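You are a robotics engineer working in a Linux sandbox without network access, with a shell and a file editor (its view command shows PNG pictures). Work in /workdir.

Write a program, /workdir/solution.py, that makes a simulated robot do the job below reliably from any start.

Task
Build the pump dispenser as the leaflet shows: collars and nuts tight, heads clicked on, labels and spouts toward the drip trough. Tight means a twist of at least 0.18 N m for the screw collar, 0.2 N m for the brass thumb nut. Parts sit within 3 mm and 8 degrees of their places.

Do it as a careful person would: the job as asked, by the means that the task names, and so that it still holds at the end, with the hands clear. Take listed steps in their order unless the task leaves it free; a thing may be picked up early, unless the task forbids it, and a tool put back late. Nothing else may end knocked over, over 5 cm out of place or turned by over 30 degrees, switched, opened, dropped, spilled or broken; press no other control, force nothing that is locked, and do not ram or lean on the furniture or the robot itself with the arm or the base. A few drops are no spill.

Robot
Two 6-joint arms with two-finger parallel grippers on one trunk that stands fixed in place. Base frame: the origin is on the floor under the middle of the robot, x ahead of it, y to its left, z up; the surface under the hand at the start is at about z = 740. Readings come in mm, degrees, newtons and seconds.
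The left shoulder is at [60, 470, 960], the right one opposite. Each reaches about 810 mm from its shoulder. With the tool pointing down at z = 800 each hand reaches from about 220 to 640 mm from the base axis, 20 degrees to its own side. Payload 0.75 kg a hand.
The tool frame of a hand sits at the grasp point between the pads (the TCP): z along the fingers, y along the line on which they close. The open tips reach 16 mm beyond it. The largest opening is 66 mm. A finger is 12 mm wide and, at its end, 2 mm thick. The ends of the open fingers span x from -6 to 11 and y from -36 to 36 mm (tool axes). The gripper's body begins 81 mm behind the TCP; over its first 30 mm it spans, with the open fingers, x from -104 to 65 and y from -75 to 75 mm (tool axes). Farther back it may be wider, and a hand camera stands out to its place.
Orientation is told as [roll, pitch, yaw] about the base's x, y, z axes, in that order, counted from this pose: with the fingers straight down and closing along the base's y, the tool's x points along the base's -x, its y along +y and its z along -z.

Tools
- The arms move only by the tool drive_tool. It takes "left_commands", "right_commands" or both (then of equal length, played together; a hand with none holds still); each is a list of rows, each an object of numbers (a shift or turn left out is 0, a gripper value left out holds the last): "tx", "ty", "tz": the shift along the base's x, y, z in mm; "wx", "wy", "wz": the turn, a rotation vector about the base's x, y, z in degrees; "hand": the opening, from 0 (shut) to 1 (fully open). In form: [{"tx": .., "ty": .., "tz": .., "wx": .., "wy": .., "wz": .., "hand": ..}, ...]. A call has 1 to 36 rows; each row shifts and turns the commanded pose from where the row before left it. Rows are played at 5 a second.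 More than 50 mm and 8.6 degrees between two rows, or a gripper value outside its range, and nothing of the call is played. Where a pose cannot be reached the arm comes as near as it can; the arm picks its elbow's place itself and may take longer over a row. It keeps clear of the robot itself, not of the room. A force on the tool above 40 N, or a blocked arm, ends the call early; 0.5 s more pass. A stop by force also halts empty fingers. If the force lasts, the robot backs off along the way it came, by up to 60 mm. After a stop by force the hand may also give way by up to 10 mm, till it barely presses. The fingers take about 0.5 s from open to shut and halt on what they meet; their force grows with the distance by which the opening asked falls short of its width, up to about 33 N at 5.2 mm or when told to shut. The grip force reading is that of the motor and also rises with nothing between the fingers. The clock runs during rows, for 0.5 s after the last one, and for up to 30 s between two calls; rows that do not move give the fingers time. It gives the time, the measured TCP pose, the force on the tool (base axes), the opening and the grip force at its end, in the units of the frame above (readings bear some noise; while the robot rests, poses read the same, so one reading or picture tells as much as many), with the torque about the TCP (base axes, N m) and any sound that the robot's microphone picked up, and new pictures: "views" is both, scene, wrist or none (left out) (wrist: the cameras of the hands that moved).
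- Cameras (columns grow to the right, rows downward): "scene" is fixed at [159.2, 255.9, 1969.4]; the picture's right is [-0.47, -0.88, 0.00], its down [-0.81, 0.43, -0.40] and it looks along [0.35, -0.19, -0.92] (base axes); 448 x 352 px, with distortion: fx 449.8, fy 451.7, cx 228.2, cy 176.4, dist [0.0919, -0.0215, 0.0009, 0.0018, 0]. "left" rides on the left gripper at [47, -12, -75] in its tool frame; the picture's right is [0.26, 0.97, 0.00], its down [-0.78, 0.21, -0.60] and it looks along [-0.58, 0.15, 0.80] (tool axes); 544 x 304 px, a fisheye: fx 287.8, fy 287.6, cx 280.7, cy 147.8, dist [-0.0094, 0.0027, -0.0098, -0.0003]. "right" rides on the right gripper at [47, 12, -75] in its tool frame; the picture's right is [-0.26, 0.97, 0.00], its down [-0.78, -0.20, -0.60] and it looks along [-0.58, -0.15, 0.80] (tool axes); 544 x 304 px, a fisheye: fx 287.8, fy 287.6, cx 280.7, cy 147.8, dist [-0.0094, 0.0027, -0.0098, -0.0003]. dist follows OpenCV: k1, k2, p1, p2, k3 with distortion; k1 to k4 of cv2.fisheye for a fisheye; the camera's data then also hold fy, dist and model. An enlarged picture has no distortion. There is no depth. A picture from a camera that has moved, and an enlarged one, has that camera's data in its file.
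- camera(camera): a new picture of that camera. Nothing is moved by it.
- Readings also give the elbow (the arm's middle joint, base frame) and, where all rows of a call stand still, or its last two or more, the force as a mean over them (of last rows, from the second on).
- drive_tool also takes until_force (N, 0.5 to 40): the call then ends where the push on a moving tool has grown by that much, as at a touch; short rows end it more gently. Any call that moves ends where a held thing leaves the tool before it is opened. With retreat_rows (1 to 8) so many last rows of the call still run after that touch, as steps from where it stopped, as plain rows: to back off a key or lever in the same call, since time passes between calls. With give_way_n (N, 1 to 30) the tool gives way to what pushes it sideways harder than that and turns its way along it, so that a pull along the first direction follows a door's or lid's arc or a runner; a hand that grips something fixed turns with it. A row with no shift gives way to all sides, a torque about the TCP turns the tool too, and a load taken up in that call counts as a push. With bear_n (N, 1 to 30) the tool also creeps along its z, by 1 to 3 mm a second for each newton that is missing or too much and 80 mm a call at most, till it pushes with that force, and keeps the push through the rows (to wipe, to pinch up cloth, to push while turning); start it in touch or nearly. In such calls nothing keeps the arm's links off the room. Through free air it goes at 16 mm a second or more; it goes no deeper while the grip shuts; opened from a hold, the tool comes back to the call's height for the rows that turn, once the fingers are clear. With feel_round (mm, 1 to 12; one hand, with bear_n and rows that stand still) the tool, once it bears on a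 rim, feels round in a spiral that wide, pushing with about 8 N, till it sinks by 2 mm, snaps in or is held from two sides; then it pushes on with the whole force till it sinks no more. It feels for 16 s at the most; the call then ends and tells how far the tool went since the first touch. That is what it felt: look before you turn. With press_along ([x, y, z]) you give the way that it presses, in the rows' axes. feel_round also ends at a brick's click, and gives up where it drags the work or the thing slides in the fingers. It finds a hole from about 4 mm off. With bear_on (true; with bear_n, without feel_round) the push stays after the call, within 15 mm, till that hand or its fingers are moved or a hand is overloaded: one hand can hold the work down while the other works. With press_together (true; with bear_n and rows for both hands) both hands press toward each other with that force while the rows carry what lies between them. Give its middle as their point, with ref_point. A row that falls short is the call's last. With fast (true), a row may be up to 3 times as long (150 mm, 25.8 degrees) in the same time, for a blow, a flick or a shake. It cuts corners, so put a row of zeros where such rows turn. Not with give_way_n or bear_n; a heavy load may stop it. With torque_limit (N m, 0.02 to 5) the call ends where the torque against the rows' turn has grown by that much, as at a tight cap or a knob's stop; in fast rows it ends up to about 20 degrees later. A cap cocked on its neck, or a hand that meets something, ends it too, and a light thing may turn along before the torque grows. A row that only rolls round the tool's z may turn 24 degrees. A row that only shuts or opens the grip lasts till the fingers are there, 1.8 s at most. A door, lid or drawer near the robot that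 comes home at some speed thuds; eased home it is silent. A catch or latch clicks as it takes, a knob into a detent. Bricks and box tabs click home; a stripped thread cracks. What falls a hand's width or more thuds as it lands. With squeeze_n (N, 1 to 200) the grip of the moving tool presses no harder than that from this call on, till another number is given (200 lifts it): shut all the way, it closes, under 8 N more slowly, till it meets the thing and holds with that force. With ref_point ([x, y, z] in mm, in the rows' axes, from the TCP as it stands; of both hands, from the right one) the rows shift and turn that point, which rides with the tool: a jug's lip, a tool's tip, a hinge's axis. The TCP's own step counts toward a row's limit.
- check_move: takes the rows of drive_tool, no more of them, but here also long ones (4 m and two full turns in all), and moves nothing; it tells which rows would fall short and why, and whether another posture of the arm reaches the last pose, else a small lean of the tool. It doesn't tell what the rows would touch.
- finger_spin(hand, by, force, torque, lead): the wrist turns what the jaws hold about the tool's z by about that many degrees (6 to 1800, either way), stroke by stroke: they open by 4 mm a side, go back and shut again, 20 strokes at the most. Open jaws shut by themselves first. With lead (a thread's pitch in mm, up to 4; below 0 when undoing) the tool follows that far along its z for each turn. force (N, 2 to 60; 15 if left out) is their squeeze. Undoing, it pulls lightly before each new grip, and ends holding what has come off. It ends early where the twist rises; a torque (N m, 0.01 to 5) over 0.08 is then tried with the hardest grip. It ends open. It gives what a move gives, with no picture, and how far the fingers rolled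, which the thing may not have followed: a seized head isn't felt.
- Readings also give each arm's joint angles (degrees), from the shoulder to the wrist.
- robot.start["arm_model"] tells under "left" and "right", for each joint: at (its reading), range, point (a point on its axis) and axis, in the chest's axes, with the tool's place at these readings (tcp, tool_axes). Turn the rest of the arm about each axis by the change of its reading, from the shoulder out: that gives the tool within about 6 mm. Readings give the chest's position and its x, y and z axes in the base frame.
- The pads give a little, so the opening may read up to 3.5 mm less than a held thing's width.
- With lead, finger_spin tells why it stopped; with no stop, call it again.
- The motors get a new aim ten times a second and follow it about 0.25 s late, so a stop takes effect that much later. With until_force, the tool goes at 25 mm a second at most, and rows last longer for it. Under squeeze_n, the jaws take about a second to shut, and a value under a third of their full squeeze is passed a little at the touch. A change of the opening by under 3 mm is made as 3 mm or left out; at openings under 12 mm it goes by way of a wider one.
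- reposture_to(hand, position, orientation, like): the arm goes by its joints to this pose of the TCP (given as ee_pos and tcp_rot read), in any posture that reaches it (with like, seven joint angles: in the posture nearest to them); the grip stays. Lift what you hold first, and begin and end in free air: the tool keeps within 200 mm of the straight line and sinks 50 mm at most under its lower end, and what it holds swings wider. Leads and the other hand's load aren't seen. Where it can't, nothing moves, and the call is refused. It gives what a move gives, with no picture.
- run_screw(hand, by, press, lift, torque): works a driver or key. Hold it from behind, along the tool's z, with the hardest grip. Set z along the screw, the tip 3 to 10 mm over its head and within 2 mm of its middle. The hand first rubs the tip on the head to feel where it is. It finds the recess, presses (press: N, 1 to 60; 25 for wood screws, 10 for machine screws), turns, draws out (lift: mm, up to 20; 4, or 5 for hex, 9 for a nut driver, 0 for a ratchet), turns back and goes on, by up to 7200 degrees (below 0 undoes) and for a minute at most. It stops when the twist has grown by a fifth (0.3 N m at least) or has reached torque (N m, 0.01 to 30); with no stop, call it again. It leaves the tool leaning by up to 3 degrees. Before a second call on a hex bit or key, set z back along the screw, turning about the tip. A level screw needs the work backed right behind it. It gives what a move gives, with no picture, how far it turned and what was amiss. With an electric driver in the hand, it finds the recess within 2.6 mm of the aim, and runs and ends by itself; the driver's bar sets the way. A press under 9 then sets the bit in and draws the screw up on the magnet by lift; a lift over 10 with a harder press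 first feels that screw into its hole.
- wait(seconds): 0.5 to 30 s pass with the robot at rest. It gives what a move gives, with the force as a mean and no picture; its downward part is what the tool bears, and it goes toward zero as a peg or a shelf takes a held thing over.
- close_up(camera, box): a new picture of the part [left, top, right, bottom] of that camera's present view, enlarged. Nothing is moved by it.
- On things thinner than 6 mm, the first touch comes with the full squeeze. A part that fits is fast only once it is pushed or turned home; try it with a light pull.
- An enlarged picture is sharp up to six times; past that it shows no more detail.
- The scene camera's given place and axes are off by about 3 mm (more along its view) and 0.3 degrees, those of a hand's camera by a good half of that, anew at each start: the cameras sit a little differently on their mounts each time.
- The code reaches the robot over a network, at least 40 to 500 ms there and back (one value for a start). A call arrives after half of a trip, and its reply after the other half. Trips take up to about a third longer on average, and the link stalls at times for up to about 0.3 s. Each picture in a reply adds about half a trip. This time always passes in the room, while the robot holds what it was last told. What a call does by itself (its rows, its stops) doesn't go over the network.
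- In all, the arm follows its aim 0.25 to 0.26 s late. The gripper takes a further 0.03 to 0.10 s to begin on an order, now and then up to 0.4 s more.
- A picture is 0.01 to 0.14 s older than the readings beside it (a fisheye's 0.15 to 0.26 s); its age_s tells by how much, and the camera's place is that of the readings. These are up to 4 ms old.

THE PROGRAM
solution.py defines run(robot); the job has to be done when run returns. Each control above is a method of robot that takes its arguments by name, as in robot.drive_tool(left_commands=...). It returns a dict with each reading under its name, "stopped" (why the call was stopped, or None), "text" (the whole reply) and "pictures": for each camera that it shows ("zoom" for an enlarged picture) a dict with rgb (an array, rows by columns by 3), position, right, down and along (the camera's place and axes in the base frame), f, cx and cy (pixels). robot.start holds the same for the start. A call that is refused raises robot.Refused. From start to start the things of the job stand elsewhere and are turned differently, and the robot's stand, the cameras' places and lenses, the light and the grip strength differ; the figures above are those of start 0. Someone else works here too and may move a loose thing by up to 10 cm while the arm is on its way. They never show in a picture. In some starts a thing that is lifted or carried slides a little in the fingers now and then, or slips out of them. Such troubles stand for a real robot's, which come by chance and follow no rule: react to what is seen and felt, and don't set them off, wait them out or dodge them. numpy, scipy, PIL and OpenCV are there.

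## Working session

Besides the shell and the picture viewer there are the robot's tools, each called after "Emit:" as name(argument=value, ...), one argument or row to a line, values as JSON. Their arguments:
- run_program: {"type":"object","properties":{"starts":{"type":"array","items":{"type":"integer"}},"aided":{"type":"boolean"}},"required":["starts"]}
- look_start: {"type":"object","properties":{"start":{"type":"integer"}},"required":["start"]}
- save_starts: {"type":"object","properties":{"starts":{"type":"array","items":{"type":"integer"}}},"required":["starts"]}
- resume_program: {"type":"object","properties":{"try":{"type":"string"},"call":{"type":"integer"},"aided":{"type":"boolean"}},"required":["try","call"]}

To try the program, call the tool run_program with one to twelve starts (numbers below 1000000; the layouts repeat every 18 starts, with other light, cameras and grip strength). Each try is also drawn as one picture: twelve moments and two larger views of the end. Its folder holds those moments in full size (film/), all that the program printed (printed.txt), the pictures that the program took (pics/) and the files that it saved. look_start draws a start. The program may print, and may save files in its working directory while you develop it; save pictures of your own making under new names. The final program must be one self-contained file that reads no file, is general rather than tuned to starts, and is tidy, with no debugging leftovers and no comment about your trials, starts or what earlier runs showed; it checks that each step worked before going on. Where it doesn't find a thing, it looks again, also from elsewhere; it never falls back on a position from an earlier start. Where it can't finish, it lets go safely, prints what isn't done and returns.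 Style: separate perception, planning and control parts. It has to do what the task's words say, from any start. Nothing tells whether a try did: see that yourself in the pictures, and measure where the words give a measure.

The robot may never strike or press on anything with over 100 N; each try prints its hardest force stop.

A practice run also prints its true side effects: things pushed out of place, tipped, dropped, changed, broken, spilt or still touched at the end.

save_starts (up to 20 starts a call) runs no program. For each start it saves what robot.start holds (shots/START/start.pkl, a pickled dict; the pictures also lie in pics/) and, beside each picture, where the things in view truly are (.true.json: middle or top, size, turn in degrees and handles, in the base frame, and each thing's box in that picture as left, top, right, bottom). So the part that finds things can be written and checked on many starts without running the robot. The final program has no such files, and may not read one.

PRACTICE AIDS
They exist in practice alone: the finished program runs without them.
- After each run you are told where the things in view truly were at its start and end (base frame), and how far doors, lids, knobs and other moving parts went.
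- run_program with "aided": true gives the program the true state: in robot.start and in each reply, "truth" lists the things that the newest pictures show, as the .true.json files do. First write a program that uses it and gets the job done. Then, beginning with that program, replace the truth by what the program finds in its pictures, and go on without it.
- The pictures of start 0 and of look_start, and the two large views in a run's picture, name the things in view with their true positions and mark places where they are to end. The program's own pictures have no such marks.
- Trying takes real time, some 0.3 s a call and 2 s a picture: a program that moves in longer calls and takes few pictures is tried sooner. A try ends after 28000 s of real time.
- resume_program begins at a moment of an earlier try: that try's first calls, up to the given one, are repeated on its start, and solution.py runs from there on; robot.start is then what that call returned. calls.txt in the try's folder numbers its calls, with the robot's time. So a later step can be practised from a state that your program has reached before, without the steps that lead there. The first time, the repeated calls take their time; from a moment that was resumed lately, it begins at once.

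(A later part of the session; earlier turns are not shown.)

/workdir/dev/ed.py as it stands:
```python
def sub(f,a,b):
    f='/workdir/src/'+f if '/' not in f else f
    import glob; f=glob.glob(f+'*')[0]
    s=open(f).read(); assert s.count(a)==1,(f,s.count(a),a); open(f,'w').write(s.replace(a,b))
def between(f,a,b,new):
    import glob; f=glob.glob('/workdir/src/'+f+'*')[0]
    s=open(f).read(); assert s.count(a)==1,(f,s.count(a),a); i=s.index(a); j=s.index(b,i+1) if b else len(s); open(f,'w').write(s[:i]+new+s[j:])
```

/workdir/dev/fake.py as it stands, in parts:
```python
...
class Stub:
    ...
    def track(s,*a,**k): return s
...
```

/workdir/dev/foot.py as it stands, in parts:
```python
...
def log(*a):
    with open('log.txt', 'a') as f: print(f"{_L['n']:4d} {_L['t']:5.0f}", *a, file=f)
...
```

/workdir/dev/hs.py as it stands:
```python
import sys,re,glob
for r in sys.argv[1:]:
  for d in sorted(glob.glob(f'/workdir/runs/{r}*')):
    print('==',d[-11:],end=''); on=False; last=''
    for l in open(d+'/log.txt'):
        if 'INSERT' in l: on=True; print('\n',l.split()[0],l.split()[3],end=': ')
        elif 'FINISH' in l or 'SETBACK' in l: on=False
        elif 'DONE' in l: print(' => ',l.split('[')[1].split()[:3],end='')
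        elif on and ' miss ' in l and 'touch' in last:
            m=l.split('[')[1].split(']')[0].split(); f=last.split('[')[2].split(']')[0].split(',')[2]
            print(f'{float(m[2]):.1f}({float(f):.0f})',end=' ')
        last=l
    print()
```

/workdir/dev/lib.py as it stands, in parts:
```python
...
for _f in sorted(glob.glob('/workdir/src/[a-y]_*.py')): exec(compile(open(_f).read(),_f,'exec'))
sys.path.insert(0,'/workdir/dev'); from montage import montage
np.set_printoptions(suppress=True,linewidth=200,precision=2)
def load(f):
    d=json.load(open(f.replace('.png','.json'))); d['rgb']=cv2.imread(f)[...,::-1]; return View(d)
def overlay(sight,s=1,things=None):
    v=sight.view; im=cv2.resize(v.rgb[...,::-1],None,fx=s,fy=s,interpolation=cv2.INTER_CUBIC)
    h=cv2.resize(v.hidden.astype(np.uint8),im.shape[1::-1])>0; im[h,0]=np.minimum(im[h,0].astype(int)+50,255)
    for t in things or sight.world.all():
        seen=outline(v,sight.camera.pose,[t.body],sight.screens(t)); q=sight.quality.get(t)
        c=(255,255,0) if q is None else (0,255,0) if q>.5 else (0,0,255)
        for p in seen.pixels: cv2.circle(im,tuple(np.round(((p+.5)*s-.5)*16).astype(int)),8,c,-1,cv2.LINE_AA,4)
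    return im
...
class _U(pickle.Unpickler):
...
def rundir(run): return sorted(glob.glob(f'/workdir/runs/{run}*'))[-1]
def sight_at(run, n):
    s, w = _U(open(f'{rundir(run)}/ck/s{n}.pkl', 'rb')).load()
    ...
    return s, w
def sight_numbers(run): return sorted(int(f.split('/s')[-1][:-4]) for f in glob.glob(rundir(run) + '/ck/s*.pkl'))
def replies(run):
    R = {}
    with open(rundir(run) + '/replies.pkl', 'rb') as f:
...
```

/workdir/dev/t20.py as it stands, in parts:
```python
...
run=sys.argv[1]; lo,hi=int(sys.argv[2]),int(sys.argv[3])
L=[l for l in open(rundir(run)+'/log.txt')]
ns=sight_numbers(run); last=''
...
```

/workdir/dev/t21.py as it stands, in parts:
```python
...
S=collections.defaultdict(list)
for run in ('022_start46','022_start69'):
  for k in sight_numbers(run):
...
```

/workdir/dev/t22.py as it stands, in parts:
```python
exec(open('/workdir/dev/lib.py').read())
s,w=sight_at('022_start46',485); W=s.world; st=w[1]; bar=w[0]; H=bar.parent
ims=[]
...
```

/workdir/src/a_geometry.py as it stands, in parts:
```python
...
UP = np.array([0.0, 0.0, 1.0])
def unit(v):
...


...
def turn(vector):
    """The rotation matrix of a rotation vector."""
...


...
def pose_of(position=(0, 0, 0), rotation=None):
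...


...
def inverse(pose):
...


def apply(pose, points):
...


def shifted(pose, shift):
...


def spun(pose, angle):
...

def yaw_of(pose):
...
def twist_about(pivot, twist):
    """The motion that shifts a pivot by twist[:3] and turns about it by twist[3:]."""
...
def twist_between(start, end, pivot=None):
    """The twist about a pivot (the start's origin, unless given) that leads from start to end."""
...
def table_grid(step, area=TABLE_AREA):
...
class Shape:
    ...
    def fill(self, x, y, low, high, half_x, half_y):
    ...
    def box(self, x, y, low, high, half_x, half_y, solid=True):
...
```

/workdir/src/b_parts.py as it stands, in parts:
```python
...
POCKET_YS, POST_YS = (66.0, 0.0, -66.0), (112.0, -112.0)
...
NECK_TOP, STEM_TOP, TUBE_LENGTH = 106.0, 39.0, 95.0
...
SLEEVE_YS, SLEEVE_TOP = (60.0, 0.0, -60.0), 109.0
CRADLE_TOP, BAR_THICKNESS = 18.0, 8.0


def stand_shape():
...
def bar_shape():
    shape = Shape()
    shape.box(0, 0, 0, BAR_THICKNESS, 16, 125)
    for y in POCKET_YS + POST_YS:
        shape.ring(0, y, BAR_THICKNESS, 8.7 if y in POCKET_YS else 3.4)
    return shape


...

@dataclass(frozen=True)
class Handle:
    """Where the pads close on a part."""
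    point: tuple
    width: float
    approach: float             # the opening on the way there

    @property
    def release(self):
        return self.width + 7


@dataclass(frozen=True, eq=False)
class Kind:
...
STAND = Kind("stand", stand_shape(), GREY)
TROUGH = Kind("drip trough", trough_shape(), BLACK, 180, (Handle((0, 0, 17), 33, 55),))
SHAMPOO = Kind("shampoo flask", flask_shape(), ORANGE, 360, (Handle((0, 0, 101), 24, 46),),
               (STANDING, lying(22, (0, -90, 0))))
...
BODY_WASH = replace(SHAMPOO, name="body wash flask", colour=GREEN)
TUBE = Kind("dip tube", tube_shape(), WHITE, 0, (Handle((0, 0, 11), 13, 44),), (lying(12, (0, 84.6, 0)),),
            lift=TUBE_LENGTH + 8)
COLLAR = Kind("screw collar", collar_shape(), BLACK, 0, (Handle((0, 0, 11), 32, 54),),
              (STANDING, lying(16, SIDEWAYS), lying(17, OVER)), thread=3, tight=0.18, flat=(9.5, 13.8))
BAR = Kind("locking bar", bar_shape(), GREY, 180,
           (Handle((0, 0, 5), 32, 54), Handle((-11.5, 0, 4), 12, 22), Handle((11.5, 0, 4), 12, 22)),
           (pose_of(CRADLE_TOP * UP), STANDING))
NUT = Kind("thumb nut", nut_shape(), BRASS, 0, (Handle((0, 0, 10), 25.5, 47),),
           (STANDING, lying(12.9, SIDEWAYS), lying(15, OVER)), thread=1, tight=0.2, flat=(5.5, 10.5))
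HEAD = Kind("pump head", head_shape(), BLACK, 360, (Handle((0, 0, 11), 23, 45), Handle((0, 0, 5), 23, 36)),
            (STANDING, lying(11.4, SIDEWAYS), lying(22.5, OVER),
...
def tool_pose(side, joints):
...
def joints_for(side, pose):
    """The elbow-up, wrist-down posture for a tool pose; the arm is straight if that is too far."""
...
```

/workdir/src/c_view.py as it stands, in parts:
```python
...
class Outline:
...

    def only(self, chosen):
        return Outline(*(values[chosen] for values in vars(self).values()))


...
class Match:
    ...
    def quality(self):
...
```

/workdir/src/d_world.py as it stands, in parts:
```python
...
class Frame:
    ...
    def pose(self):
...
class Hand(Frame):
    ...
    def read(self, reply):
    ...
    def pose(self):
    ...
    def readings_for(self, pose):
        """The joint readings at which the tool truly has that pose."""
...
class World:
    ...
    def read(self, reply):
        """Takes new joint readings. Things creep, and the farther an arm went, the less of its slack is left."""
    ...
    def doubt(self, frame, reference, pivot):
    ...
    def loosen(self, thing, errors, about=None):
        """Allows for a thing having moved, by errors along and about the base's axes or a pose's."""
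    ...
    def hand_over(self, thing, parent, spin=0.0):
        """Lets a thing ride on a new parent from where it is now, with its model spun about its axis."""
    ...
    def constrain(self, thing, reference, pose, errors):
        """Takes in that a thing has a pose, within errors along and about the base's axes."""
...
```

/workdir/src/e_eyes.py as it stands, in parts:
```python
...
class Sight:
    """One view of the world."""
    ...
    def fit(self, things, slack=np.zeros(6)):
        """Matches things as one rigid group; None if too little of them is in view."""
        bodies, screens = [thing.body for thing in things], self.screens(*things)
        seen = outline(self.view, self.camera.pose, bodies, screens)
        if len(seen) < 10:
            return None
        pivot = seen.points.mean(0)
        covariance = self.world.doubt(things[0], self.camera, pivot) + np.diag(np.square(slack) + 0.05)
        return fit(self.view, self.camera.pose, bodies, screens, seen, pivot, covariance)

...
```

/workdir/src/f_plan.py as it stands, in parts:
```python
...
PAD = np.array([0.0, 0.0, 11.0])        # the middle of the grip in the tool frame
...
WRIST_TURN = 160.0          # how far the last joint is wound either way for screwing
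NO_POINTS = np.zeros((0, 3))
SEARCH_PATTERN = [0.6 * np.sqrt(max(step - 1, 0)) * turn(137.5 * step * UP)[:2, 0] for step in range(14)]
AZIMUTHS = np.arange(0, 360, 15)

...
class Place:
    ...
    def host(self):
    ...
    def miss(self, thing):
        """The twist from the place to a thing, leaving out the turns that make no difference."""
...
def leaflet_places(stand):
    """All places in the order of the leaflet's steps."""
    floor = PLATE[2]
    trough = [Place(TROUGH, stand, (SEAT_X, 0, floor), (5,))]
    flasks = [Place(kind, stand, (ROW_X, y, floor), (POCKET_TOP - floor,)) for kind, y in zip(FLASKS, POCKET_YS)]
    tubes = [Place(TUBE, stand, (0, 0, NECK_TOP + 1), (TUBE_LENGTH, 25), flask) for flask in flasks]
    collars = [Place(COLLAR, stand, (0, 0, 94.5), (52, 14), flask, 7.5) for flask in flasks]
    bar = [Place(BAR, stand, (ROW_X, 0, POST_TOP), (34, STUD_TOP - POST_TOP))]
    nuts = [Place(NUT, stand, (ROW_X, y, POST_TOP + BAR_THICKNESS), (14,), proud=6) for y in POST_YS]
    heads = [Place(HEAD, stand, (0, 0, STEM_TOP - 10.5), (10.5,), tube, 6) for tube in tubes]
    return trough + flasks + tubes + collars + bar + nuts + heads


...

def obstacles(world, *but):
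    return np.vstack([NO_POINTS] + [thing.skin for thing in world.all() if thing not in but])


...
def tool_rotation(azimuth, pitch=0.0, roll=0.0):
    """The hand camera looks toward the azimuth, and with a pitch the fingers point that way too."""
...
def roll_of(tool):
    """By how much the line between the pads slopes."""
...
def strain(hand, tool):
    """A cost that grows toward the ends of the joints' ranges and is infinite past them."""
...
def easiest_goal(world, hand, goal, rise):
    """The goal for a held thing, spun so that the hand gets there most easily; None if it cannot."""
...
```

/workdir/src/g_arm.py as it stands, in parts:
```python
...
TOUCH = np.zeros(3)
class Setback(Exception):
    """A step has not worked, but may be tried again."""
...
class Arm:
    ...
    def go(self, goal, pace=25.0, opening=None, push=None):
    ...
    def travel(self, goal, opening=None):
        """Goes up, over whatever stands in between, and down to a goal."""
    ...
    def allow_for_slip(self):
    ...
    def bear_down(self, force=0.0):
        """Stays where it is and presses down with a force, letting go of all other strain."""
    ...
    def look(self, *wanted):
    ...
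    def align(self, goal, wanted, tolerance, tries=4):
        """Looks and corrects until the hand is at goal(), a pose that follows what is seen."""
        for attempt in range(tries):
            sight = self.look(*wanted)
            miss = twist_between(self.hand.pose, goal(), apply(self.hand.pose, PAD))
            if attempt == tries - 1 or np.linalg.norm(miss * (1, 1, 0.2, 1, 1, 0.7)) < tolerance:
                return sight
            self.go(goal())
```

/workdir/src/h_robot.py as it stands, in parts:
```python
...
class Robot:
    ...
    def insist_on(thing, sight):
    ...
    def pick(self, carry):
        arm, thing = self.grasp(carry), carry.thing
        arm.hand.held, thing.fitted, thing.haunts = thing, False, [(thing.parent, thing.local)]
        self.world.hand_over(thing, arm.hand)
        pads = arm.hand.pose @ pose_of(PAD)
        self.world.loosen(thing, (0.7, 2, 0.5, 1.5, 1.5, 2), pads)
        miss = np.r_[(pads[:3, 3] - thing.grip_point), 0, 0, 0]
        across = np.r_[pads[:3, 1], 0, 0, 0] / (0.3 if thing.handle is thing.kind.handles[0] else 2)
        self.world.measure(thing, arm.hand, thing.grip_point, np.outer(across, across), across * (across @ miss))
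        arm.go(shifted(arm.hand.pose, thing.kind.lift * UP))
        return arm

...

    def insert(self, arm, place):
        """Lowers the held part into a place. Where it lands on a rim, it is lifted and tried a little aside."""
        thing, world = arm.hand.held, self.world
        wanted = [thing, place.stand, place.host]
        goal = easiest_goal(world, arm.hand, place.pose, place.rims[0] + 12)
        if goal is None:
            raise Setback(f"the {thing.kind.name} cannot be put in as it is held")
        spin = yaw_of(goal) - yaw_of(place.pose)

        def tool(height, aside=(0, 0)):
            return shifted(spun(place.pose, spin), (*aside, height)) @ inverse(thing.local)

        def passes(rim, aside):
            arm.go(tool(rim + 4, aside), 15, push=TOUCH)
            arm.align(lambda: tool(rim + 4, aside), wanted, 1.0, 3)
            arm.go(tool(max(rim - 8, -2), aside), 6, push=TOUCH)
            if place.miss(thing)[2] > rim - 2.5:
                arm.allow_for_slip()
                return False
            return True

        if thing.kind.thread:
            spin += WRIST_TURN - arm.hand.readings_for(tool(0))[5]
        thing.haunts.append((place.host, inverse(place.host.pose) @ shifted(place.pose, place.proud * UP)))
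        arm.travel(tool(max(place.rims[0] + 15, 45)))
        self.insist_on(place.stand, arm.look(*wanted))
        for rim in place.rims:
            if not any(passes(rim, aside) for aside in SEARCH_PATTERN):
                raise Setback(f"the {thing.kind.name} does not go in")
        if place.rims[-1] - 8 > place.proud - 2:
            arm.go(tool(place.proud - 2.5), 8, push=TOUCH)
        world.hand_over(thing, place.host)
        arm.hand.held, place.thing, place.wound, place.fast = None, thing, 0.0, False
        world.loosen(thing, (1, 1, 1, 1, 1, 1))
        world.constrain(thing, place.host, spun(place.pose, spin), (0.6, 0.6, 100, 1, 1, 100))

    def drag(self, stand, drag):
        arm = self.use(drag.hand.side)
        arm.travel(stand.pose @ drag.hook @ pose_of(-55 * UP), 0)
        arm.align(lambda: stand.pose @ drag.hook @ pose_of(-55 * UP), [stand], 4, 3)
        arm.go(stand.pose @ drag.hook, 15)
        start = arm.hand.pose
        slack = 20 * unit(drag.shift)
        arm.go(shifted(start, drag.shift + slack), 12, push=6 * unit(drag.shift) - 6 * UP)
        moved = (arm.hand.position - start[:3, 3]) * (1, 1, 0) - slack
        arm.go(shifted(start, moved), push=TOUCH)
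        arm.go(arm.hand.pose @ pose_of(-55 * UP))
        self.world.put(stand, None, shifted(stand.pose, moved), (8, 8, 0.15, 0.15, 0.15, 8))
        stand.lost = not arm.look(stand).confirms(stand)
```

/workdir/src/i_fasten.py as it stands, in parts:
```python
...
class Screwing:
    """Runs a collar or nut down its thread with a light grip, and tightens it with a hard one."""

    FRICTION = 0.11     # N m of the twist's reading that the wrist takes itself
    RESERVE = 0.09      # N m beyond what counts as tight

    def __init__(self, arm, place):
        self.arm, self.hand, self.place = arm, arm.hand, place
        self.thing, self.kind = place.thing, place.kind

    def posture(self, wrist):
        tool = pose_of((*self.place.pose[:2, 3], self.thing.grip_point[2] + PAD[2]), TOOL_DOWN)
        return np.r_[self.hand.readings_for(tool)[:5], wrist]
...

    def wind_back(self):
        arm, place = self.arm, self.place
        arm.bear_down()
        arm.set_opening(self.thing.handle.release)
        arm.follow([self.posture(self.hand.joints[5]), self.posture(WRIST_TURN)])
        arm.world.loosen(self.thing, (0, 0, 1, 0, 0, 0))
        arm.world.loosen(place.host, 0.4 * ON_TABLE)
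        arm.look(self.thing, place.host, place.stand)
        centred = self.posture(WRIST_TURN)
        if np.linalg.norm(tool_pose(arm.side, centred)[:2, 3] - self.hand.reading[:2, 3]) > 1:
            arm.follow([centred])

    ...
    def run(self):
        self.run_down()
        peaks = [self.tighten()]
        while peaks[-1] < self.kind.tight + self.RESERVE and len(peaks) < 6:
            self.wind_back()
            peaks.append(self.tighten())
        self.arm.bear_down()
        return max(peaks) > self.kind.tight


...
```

View /workdir/view/a.png

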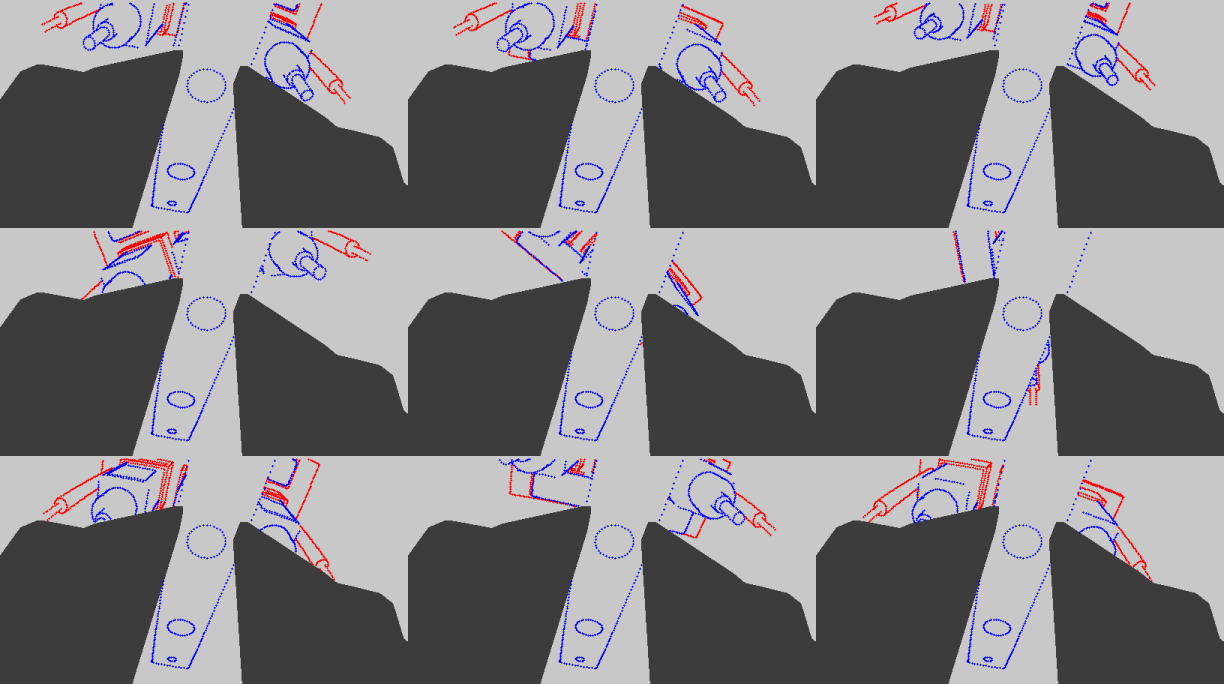

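```bash
cd /workdir
cat > /tmp/e.py <<'E'
import sys; sys.path.insert(0,'/workdir/dev')
from ed import *
sub('b_','''    shape.box(0, 0, 0, BAR_THICKNESS, 16, 125)
    for y in POCKET_YS + POST_YS:
''','''    shape.box(0, 0, 0, BAR_THICKNESS, 16, 125, solid=False)
    for side in (-1, 1):
        for x, y, half_x, half_y in ((12, 0, 4, 125), (0, 33, 16, 25), (0, 99.5, 16, 25.5)):
            shape.fill(side * x, side * y, 0, BAR_THICKNESS, half_x, half_y)
    for y in POCKET_YS + POST_YS:
''')
sub('c_','''    def only(self, chosen):''','''    @property
    def breadth(self):
        """How far the pixels spread in their narrowest direction."""
        return np.linalg.svd(self.pixels - self.pixels.mean(0), compute_uv=False)[1] / np.sqrt(len(self))

    def only(self, chosen):''')
sub('e_','''        if len(seen) < 10:
            return None
''','''        if len(seen) < max(10, len(bodies[0][0].points) / 16 - 12) or seen.breadth < 2:
            return None
''')
E
python /tmp/e.py; cat >> dev/lib.py <<'E'
def replay(run, a, b, each):
    """re-tracks the recorded pictures from checkpoint a to call b"""
    job, first, name, args = _U(open(f'{rundir(run)}/ck/{a}.pkl', 'rb')).load(); R = replies(run); ns = set(sight_numbers(run))
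    for n in range(a + 1, b + 1):
        if n in ns:
            s, w = sight_at(run, n); w = [job.world.things[s.world.things.index(t)] for t in w]
            s2 = Sight(job.world, s.view, job.world.frames[s.world.frames.index(s.camera)]); each(n, s2, w, job, args)
        elif 'left_ee_pos' in R[n]: job.world.read(R[n])
E
cat > dev/t23.py <<'E'
exec(open('/workdir/dev/lib.py').read())
ims=[]
def each(n,s,w,job,args):
    p=args[1]; m0=p.miss(w[0]); s.track(*w); sd=np.sqrt(np.diag(job.world.doubt(w[0],job.stand,w[0].position)))
    print(n,m0[[0,1,2,5]].round(1),'->',p.miss(w[0])[[0,1,2,5]].round(1),'sd',sd[[0,1,2,5]].round(1),' '.join(f'{t.kind.name[-4:]}{q*100:.0f}' for t,q in s.quality.items()))
    if n in show: ims.append(overlay(s,2)[:,300:800])
show=(485,491,499); replay('022_start46',483,512,each)
show=(526,531,533); replay('022_start69',524,536,each)
cv2.imwrite('view/a.png',np.vstack([np.hstack(ims[i:i+3]) for i in (0,3)]))
E
python dev/t23.py
```

```text
485 [ 1.4  1.5 45.4  0.2] -> [ 2.4  1.4 45.4  0.2] sd [1.  1.3 1.1 0.4] ough91  bar96 flet93 tube45 head80
487 [ 0.   1.3 36.6  0.2] -> [ 0.2  1.3 36.7  0.2] sd [1.  1.2 1.  0.3] ough91  bar95 flet97 tube50 head79
489 [ 1.4 -0.9 38.2  0.1] -> [ 1.9 -0.7 38.5  0. ] sd [0.6 0.8 0.9 0.3] ough91  bar95 flet96 tube60 head78
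491 [ 1.7 -3.6 38.5 -0.1] -> [ 1.7 -3.5 38.5 -0.2] sd [0.7 0.8 0.9 0.3] ough86  bar97 flet96 head77
494 [ 1.2 -4.9 27.6 -0.3] -> [ 1.5 -4.9 27.1 -0.2] sd [0.5 0.7 0.7 0.3] ough78  bar95 flet96 tube50 tube66 llar68 head72
496 [ 2.7 -5.4 26.7 -0.3] -> [ 2.4 -5.6 26.7 -0.2] sd [0.5 0.7 0.7 0.3] ough78  bar96 flet96 tube50 tube61 llar73 head71
499 [ 1.4 -5.6 25.7 -0.2] -> [ 1.6 -5.5 25.7 -0.2] sd [0.5 0.7 0.7 0.3] ough81  bar95 flet96 tube62 tube63 llar76 head74
501 [ 1.9 -6.1 27.7 -0.6] -> [ 2.  -6.  27.6 -0.6] sd [0.5 0.7 0.7 0.3] ough81  bar96 flet95 tube55 tube46
504 [ 1.3 -5.7 27.2 -0.6] -> [ 1.4 -5.7 27.2 -0.6] sd [0.5 0.7 0.7 0.3] ough78  bar96 flet95 tube55 tube55
506 [ 2.1 -5.8 27.3 -0.6] -> [ 2.2 -5.8 27.3 -0.6] sd [0.5 0.7 0.7 0.3] ough80  bar96 flet95 tube44 tube51
509 [ 2.5 -4.4 25.2 -0.6] -> [ 2.4 -4.8 25.4 -0.5] sd [0.5 0.7 0.7 0.3] ough85  bar95 flet96 tube67 tube53 llar77
512 [ 1.6 -5.  26.7 -0.5] -> [ 1.7 -4.8 26.6 -0.5] sd [0.5 0.7 0.7 0.3] ough85  bar96 flet94 tube50 tube65 llar74
526 [ 1.6 -0.7 50.8 -0.1] -> [ 1.2 -0.6 51.1  0.1] sd [0.9 1.2 1.1 0.3] ough69  bar92 head90
528 [ 2.9 -0.5 39.6 -0.1] -> [ 3.8 -1.2 40.1 -0.2] sd [0.6 1.  1.  0.3] ough64  bar94 tube36 llar79 head85
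531 [ 4.4 -2.1 27.9 -0.4] -> [ 4.5 -1.7 27.8 -0.4] sd [0.5 0.8 0.9 0.3] ough76 lask45  bar95 tube70 tube49 llar67 head83
533 [ 2.1 -1.  26.1 -0.3] -> [ 2.3 -1.2 25.9 -0.4] sd [0.5 0.7 0.7 0.3] ough76  bar93 tube63 tube73 llar67 head87
535 [  2.6 -12.6  28.4  -0.6] -> [  2.6 -12.2  28.6  -0.6] sd [0.6 0.9 0.8 0.3] ough72  bar95 head88
```

View /workdir/view/a.png

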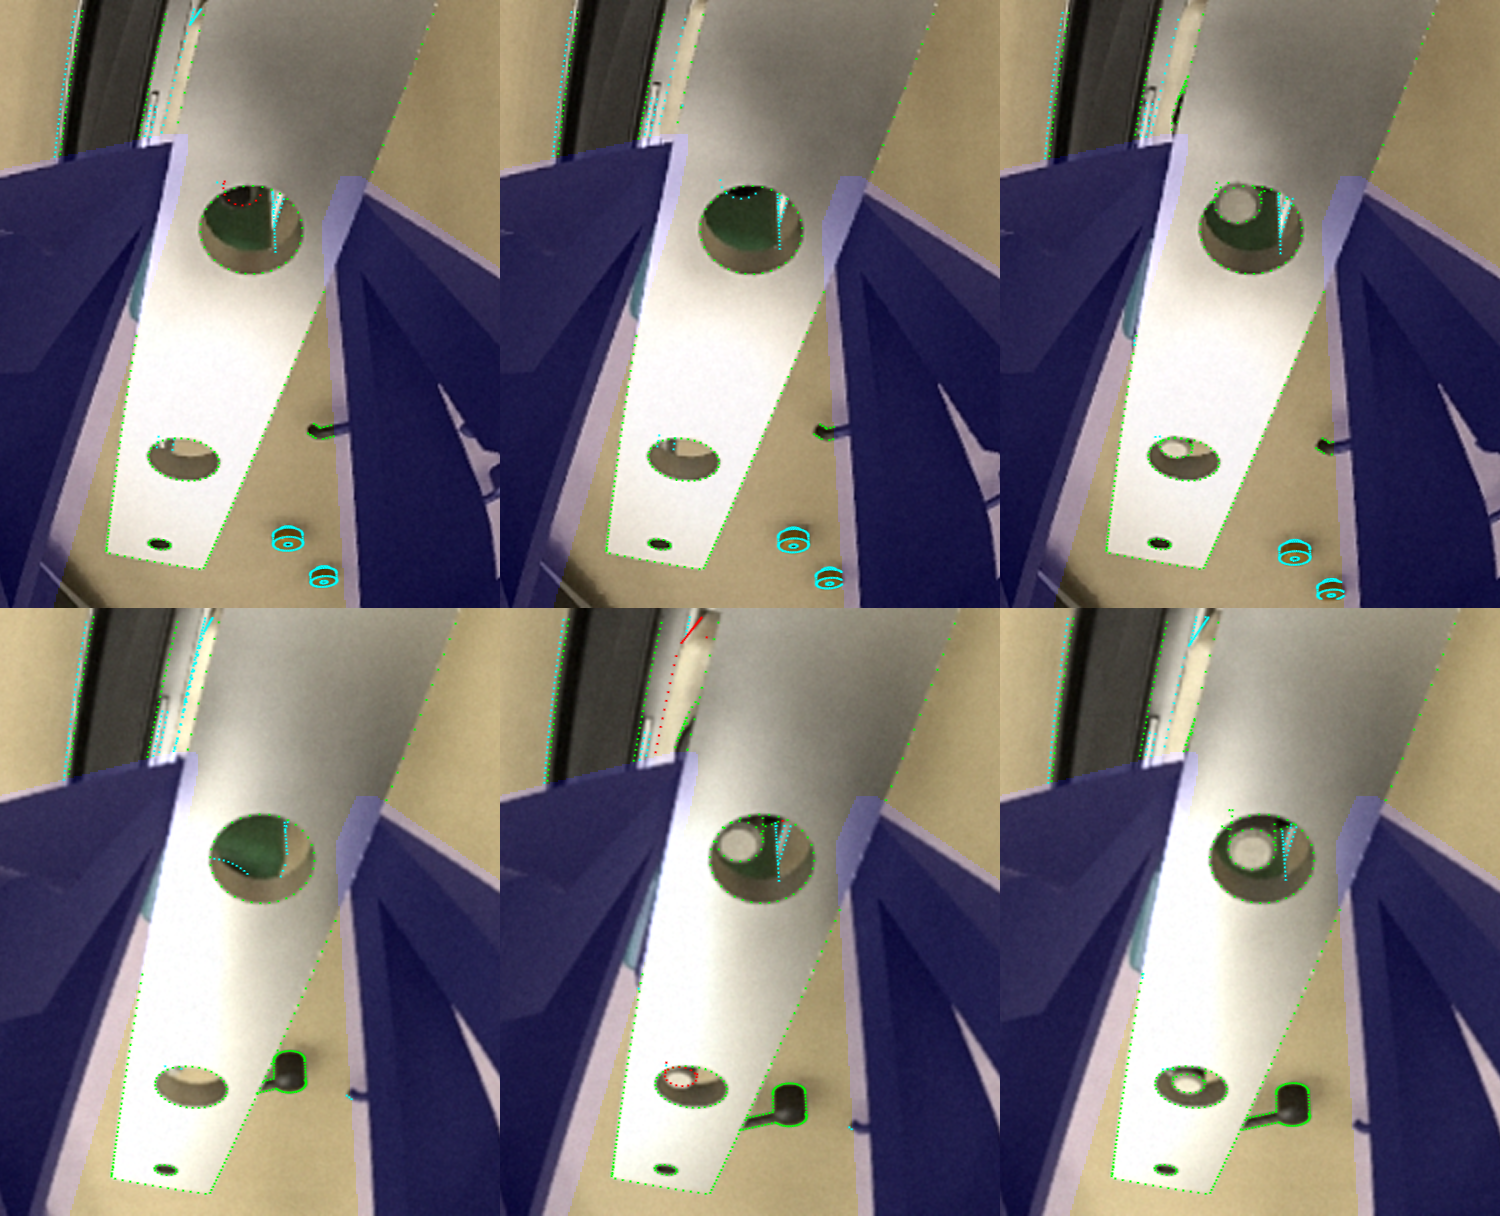

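```bash
cd /workdir && cat > dev/t24.py <<'E'
exec(open('/workdir/dev/lib.py').read())
ims=[]
IN={984,1010,1020,1027,1066,1088,1149}; OUT={981,1005,1017,1030,1037,1040,1043,1046,1111,1118,1125,1128,1133,1136,1139}
def each(n,s,w,job,args):
    p=args[1]; s.track(*w); sd=np.sqrt(np.diag(job.world.doubt(w[0],p.host,w[0].position))); m=p.miss(w[0]); H=w[0].parent
    if n+1 in IN|OUT: print(n,(H.pose[:3,:3].T@(m[:3]*(1,1,0)))[:2].round(1),m[2].round(1),'IN ' if n+1 in IN else '   ','sd',sd[:3].round(1),' '.join(f'{t.kind.name[-3:]}{q*100:.0f}' for t,q in s.quality.items() if t in w))
    if n in show: ims.append(overlay(s,6,w[::2])[150:1050,1400:1950])
show=(1002,1083,1106)
replay('022_start46',972,984,each);replay('022_start46',1000,1046,each);replay('022_start46',1081,1088,each);replay('022_start46',1104,1149,each)
cv2.imwrite('view/a.png',np.hstack([(255*(i/255.)**.6).astype(np.uint8) for i in ims]))
E
python dev/t24.py
```

```text
980 [-1.7 -0.3] 15.1     sd [0.8 0.7 0.7] and74 ead87
983 [ 0.4 -0.1] 13.5 IN  sd [0.7 0.7 0.7] and72 ube16 ead83
1004 [0.1 0.5] 13.9     sd [0.5 0.4 0.9] and80 ube65 ead84
1009 [-0.7  0.6] 13.0 IN  sd [0.4 0.3 0.7] and80 ube64 ead84
1016 [0.5 1. ] 15.6     sd [0.4 0.3 0.7] and80 ube65 ead85
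1019 [-0.3 -0.7] 12.1 IN  sd [0.4 0.3 0.7] and81 ube70 ead86
1026 [-1.   0.8] 14.9 IN  sd [0.4 0.3 0.7] and80 ube65 ead87
1029 [0.2 0.4] 10.4     sd [0.4 0.3 0.7] and79 ube63 ead83
1036 [ 0.4 -0.8] 13.4     sd [0.4 0.3 0.7] and81 ube64 ead80
1039 [-0.8  1.8] 13.5     sd [0.4 0.3 0.7] and80 ube68 ead83
1042 [ 0.6 -0.2] 13.0     sd [0.4 0.3 0.7] and81 ube75 ead76
1045 [-1.5 -1.4] 15.7     sd [0.4 0.3 0.7] and82 ube70 ead82
1087 [-0.1 -0.9] 13.8 IN  sd [0.4 0.4 0.6] and65 ube66 ead87
1110 [ 0.6 -0.2] 15.0     sd [0.4 0.4 0.7] and80 ube71 ead77
1117 [-0.1 -0.6] 13.9     sd [0.4 0.3 0.7] and75 ube67 ead78
1124 [-0.8 -0.8] 14.2     sd [0.3 0.3 0.6] and78 ube65 ead78
1127 [-0.7 -0. ] 13.4     sd [0.4 0.3 0.6] and79 ube67 ead78
1132 [ 1.3 -0.4] 12.8     sd [0.3 0.3 0.6] and75 ube68 ead76
1135 [-0.8 -1.3] 14.8     sd [0.4 0.3 0.6] and77 ube66 ead78
1138 [-0.   1.6] 13.3     sd [0.4 0.3 0.6] and80 ube63 ead78
1148 [-1.4  0.2] 14.3 IN  sd [0.4 0.3 0.6] and81 ube68 ead81
```

View /workdir/view/a.png

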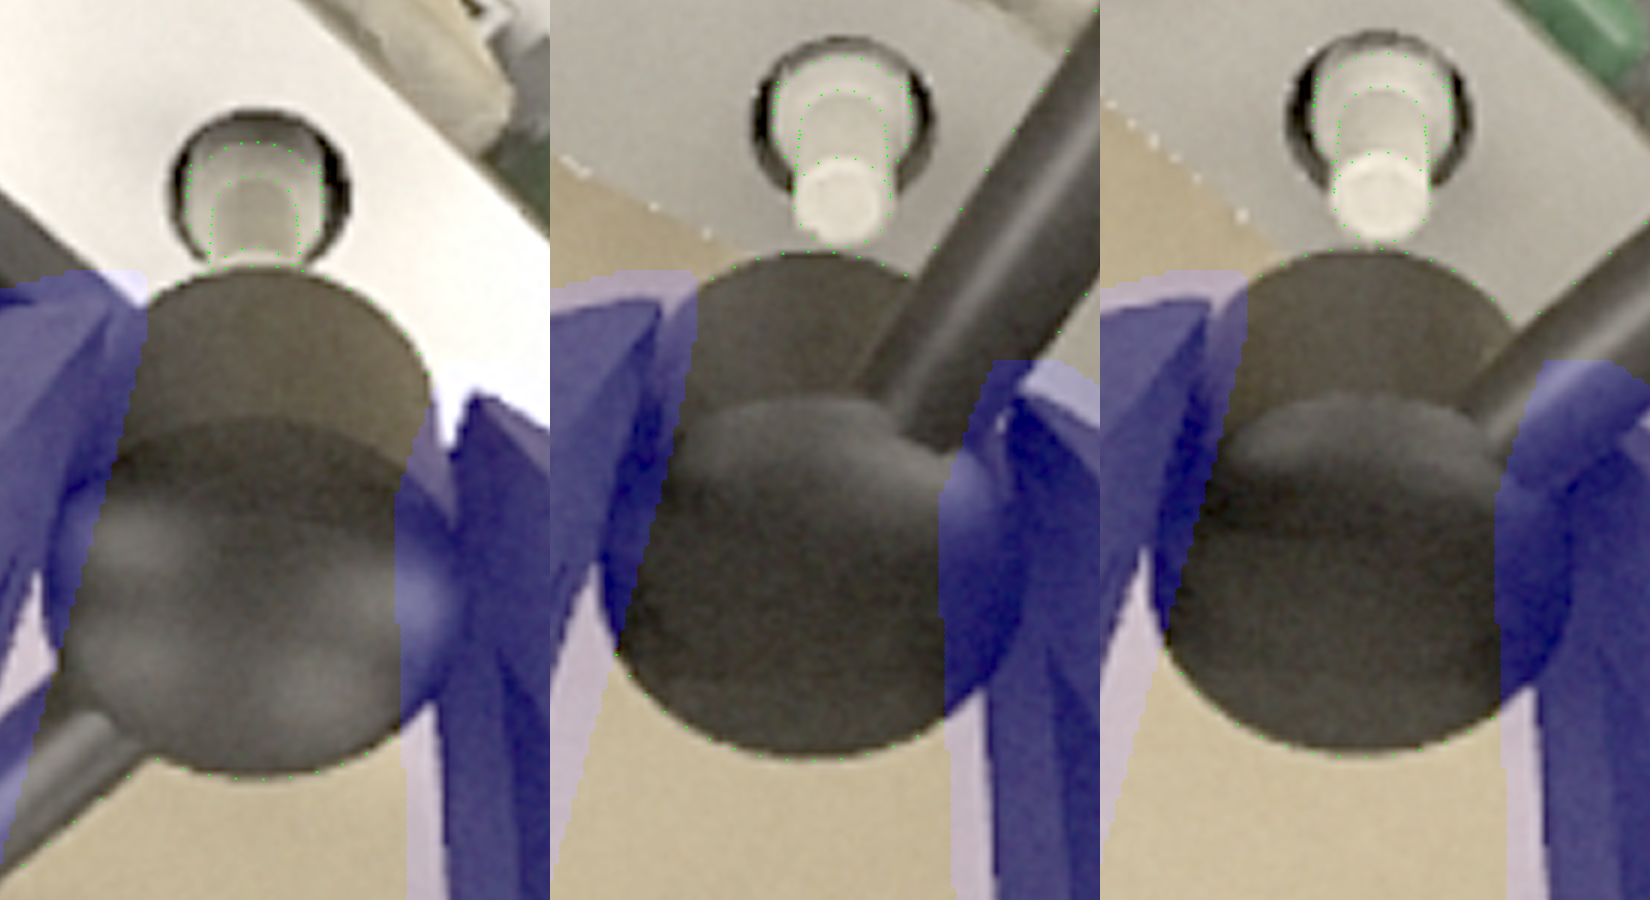

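```bash
cd /workdir && cat > dev/tw.py <<'E'
# twist readings during screwing: (wrist angle:twist), openings
exec(open('/workdir/dev/lib.py').read())
for r in sys.argv[1:]:
  for d in sorted(glob.glob(f'/workdir/runs/{r}*')):
    R=replies(d.split('/')[-1]); print('==',d[-11:],end=''); on=False
    for l in open(d+'/log.txt'):
        w=l.split()
        if 'FINISH' in l and w[3] in('colla','nut'): on=True; print('\n',w[0],w[3],end=': ')
        elif 'DONE' in l and on: on=False; print('=>',l.split('[')[1].split()[2],end='')
        elif on and 'opening 0' in l: print('|' if float(w[-1])<15 else f'|H{float(w[-1]):.0f}',end=' ')
        elif on and 'touch' in l:
            n=int(w[0]); a=R[n]['left_joint angles'][6]; b=next(R[k] for k in (n-1,n-2,n-3) if 'left_ee_pos' in R[k])['left_joint angles'][6]
            if abs(a-b)>1: print(f'{b-a:.0f}:{float(w[-1])*100:.0f}',end=' ')
    print()
E
python dev/tw.py 022
```

```text
== 022_start46
 324 colla: | 320:13 | 320:9 | 230:15 |H32 15:9 15:19 15:34 5:47 => -0.4
 373 colla: | 321:15 | 320:13 | 228:15 |H33 15:13 15:12 15:33 5:46 => 0.2
 422 colla: | 320:12 | 320:11 | 320:15 |H33 15:9 15:13 14:15 14:17 15:7 15:15 15:9 14:56 => -0.4
 757 nut: | 319:13 | 320:10 | 320:14 | 320:5 | 320:13 | 319:16 | 210:12 |H33 15:10 15:14 15:10 15:26 6:28 6:40 => 0.5
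 837 nut: | 320:11 | 320:13 | 319:16 | 320:10 | 320:14 | 320:17 | 208:18 |H33 14:13 14:12 14:14 15:10 15:11 15:12 15:16 15:12 14:15 15:11 15:10 14:18 14:35 5:31 5:30 5:28 5:17 14:50 => -0.5
== 022_start69
 330 colla: | 321:7 | 320:15 | 320:18 |H26 15:8 14:13 15:8 14:14 15:11 14:18 14:14 15:16 15:7 15:10 15:9 15:9 15:9 15:16 15:14 15:17 15:13 15:21 15:34 6:36 5:50 => -0.
 393 colla: | 321:15 | 320:16 | 229:12 |H26 14:15 15:10 14:26 5:29 5:44 => -0.6
 444 colla: | 320:15 | 320:9 | 229:13 |H26 15:14 15:11 14:34 5:49 => -0.4
```

```bash
cd /workdir && cat > /tmp/s.py <<'E'
import numpy as np
g=np.arange(-3.5,3.6,.25); S=np.dstack(np.meshgrid(g,g)).reshape(-1,2)
def mk(sc,p,w,smooth):
    K=np.exp(-((S[:,None]-S[None])**2).sum(2)/w)
    def f(ms):
        c=np.exp(-np.linalg.norm(S,axis=1)/sc)
        for m in ms: c=c*(1-p*np.exp(-((S-m)**2).sum(1)/w))
        return S[(K@c if smooth else c).argmax()]
    return f
old=lambda ms:0.6*np.sqrt(max(len(ms)-1,0))*np.array([np.cos(2.4*len(ms)),np.sin(2.4*len(ms))])
for name,f in [('old',old)]+[((a,b,c,d),mk(a,b,c,d)) for a,b,c,d in ((.7,.7,1.2,0),(.7,.7,1.2,1),(1,.8,1.2,0),(.5,.8,1.2,0),(.7,.9,1,0))]:
    r=np.random.default_rng(0); N=[]
    for i in range(500):
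        t=r.normal(0,(1,.5)); ms=[]
        while len(ms)<30:
            m=f(ms)+r.normal(0,.5,2); ms.append(m)
            if np.linalg.norm(m+r.normal(0,.4,2)-t)<.9: break
        N.append(len(ms))
    N=np.array(N); print(name,N.mean().round(2),(N>14).mean(),(N>20).mean())
E
python /tmp/s.py
```

```text
old 4.95 0.06 0.054
(0.7, 0.7, 1.2, 0) 4.12 0.046 0.018
(0.7, 0.7, 1.2, 1) 4.21 0.054 0.026
(1, 0.8, 1.2, 0) 4.95 0.078 0.046
(0.5, 0.8, 1.2, 0) 4.33 0.058 0.028
(0.7, 0.9, 1, 0) 3.89 0.04 0.024
```

```bash
cd /workdir && cat > /tmp/e.py <<'E'
import sys; sys.path.insert(0,'/workdir/dev')
from ed import *
sub('f_','''SEARCH_PATTERN = [0.6 * np.sqrt(max(step - 1, 0)) * turn(137.5 * step * UP)[:2, 0] for step in range(14)]
''','')
sub('f_','(0, 0, STEM_TOP - 10.5), (10.5,), tube, 6)','(0, 0, STEM_TOP - 9.5), (11.0,), tube, 6)')
sub('f_','''def obstacles(world, *but):''','''def next_aim(misses):
    """The likeliest offset of a hole from where it is seen, after a part has missed it at some offsets."""
    spots = table_grid(0.25, [(-4, -4), (3, 3)])[:, :2]
    chance = np.exp(-np.linalg.norm(spots, axis=1) / 0.7)
    for miss in misses:
        chance *= 1 - 0.9 * np.exp(-np.sum((spots - miss) ** 2, axis=1))
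    return spots[chance.argmax()]


def obstacles(world, *but):''')
between('b_','@dataclass(frozen=True)\nclass Handle','@dataclass(frozen=True, eq=False)','''@dataclass(frozen=True)
class Handle:
    """Where the pads close on a part."""
    point: tuple
    width: float
    approach: float             # the opening on the way there
    release: float              # the opening to let go of it


''')
sub('b_','(0, 0, 17), 33, 55)','(0, 0, 17), 33, 55, 40)')
sub('b_','(0, 0, 101), 24, 46)','(0, 0, 101), 24, 46, 31)')
sub('b_','(0, 0, 11), 13, 44)','(0, 0, 11), 13, 44, 22)')
sub('b_','(0, 0, 11), 32, 54)','(0, 0, 11), 32, 54, 39)')
sub('b_','(Handle((0, 0, 5), 32, 54), Handle((-11.5, 0, 4), 12, 22), Handle((11.5, 0, 4), 12, 22))','(Handle((0, 0, 5), 32, 54, 41), *(Handle((x, 0, 4), 10, 22, 19) for x in (-11.5, 11.5)))')
sub('b_','(0, 0, 10), 25.5, 47)','(0, 0, 10), 25.5, 47, 37)')
sub('b_','(Handle((0, 0, 11), 23, 45), Handle((0, 0, 5), 23, 36))','(Handle((0, 0, 11), 23, 45, 32), Handle((0, 0, 5), 23, 36, 30))')
sub('g_','''        for attempt in range(tries):
            sight = self.look(*wanted)''','''        swing = max(0.7, np.radians(self.hand.held.kind.shape.radius) if self.hand.held else 0)
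        for attempt in range(tries):
            sight = self.look(*wanted)''')
sub('g_','(1, 1, 0.2, 1, 1, 0.7)','(1, 1, 0.2, 1, 1, swing)')
sub('h_','''        pads = arm.hand.pose @ pose_of(PAD)
''','''        pads = arm.hand.pose @ pose_of(PAD)
        if thing.kind is BAR and arm.hand.opening < BAR_WEB:
            roll = roll_of(arm.hand.pose) * unit(np.cross(pads[:3, 1], UP))
            thing.local = inverse(arm.hand.pose) @ twist_about(thing.grip_point, np.r_[0, 0, 0, roll]) @ thing.pose
''')
sub('b_','CRADLE_TOP, BAR_THICKNESS = 18.0, 8.0\n','CRADLE_TOP, BAR_THICKNESS = 18.0, 8.0\nBAR_WEB = 7.3       # beside its middle hole: pads that close further than this have rolled the bar square to them\n')
between('h_','    def insert(self','    def drag(self','''    def insert(self, arm, place):
        """Lowers the held part into a place. Where it lands on a rim, it is lifted and tried a little aside."""
        thing, world = arm.hand.held, self.world
        wanted, grip = [thing, place.stand, place.host], thing.local
        goal = easiest_goal(world, arm.hand, place.pose, place.rims[0] + 12)
        if goal is None:
            raise Setback(f"the {thing.kind.name} cannot be put in as it is held")
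        spin, hover = yaw_of(goal) - yaw_of(place.pose), max(place.rims[0] + 15, 45)

        def tool(height, aside=(0, 0)):
            if np.linalg.norm(twist_between(grip, thing.local)[3:]) > 12:
                raise Setback(f"the {thing.kind.name} has turned in the fingers")
            return shifted(spun(place.pose, spin), (*aside, height)) @ inverse(thing.local)

        def sinks(aim, below):
            arm.go(aim, 6, push=TOUCH)
            return place.miss(thing)[2] < below

        def get_past(rim):
            misses = []
            while len(misses) < 18:
                aside = next_aim(misses)
                arm.go(tool(rim + 4, aside), 15, push=TOUCH)
                arm.align(lambda: tool(rim + 4, aside), wanted, 1.0, 3)
                misses.append(place.miss(thing)[:2])
                if sinks(tool(max(rim - 8, -2), aside), rim - 2.5):
                    if rim > place.rims[-1] or rim < place.proud + 10 or sinks(tool(-2.5, aside), 5):
                        return
                arm.allow_for_slip()
            raise Setback(f"the {thing.kind.name} does not go in")

        wrist = arm.hand.readings_for(tool(0))[5]
        spin += WRIST_TURN - wrist if thing.kind.thread else 0
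        thing.haunts.append((place.host, inverse(place.host.pose) @ shifted(place.pose, place.proud * UP)))
        crosswise = 90 * np.sign(wrist) if thing.kind is BAR else 0     # lengthwise, the bar hides the stand
        arm.travel(spun(tool(hover), crosswise))
        self.insist_on(place.stand, arm.look(*wanted))
        if crosswise:
            arm.go(tool(hover), 45)
        for rim in place.rims:
            get_past(rim)
        world.hand_over(thing, place.host)
        arm.hand.held, place.thing, place.wound, place.fast = None, thing, 0.0, False
        world.loosen(thing, (1, 1, 1, 1, 1, 1))
        world.constrain(thing, place.host, spun(place.pose, spin), (0.6, 0.6, 100, 1, 1, 100))

''')
sub('i_','''    def wind_back(self):
        arm, place = self.arm, self.place
        arm.bear_down()
''','''    def ease_off(self):
        """Lets go of all strain. If the hand has strayed, it has dragged the stand along."""
        self.arm.bear_down()
        stray = (apply(self.hand.pose, PAD) - self.thing.grip_point) * (1, 1, 0)
        self.arm.world.loosen(self.place.stand, (0.5 + np.linalg.norm(stray) / 2) * np.array([1, 1, 0, 0, 0, 0.4]))
        self.arm.world.constrain(self.thing, self.hand, shifted(self.thing.pose, stray), (2.5, 2.5, 100, 100, 100, 100))

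    def wind_back(self):
        arm, place = self.arm, self.place
        self.ease_off()
''')
sub('i_','''        self.arm.bear_down()
        return max(peaks)''','''        self.ease_off()
        return max(peaks)''')
sub('i_','RESERVE = 0.09 ','RESERVE = 0.11 ')
E
python /tmp/e.py && python - <<'E'
exec(open('/workdir/dev/lib.py').read())
# sign checks: crosswise turn goes toward wrist 0; squaring makes the bar's z antiparallel to the tool's z
T=tool_pose('left',[40,20,80,0,80,120]); print(joints_for('left',spun(T,90))[5])
T=pose_of((0,0,0),tool_rotation(90,0,30)); r=roll_of(T)*unit(np.cross(T[:3,1],UP)); print(turn(r)[:,2],T[:3,2])
print(next_aim([]),next_aim([np.zeros(2)]))
E
python dev/fake.py 15 | tail -3; ls dev; ls keep/s18
```

```text
29.999999999999996
[ 0.5  -0.    0.87] [-0.5   0.   -0.87]
[0. 0.] [-0.25 -0.75]
== 15  o  o  L:sham(0.3 t0)  >  L:cond(0.3 t0)  >  L:trou(0.7 t0)  >  R:coll(0.5 t0)  >  DRAG left c4.3 y-1 t24 [-180.    0.]  DRAG left c2.0 y-4 t8 [ 0. 90.]  L:trou(6.8 t0)   ! ['stand 1.3']  o ! ['stand -2.4']  L:sham(0.4 t0)    o  o  L:cond(0.3 t0)    o  o  L:body(0.4 t0)    o  L:tube(2.1 t0)    L:tube(2.2 t0)    L:tube(2.2 t0)    R:coll(0.3 t0)  >  R:coll(0.6 t0)  >  L:coll(1.4 t0)    L:coll(1.7 t0) ! ['stand 2.2']    L:coll(1.8 t0)    R:bar(5.7 t30) ! ['stand 1.4']  >  L:bar(2.0 t0)    R:nut(0.3 t0)  >  R:nut(1.1 t0)  >  L:nut(1.2 t0)    L:nut(2.3 t0)    R:head(0.9 t12)  >  R:head(0.8 t0)  >  R:head(1.2 t12)  >  L:head(0.8 t0)    L:head(1.2 t0)    L:head(2.0 t0)    o
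   sim 863s calls 393 cpu 44s
G.pkl
G2.pkl
cams.pkl
dims.txt
ed.py
errfit.py
fake.py
fing.py
fing2.py
fk
foot.py
geo.py
hs.py
jerr.py
kin0.py
kreg.py
lg
lib.py
m2.py
mk.py
montage.py
ov
pano.py
rp.py
t1.py
t2.py
t20.py
t21.py
t22.py
t23.py
t24.py
t3.py
t4.py
t5.py
t6.py
t7.py
t8.py
tab.py
tw.py
x0.py
x1.py
x2.py
x3.py
x4.py
x5.py
xl.py
000_left.json
000_left.png
000_right.json
000_right.png
000_scene.json
000_scene.png
001_scene.json
001_scene.png
002_zoom.json
002_zoom.png
003_zoom.json
003_zoom.png
004_zoom.json
004_zoom.png
005_zoom.json
005_zoom.png
006_zoom.json
006_zoom.png
007_zoom.json
007_zoom.png
008_zoom.json
008_zoom.png
009_zoom.json
009_zoom.png
found.pkl
log.pkl
```

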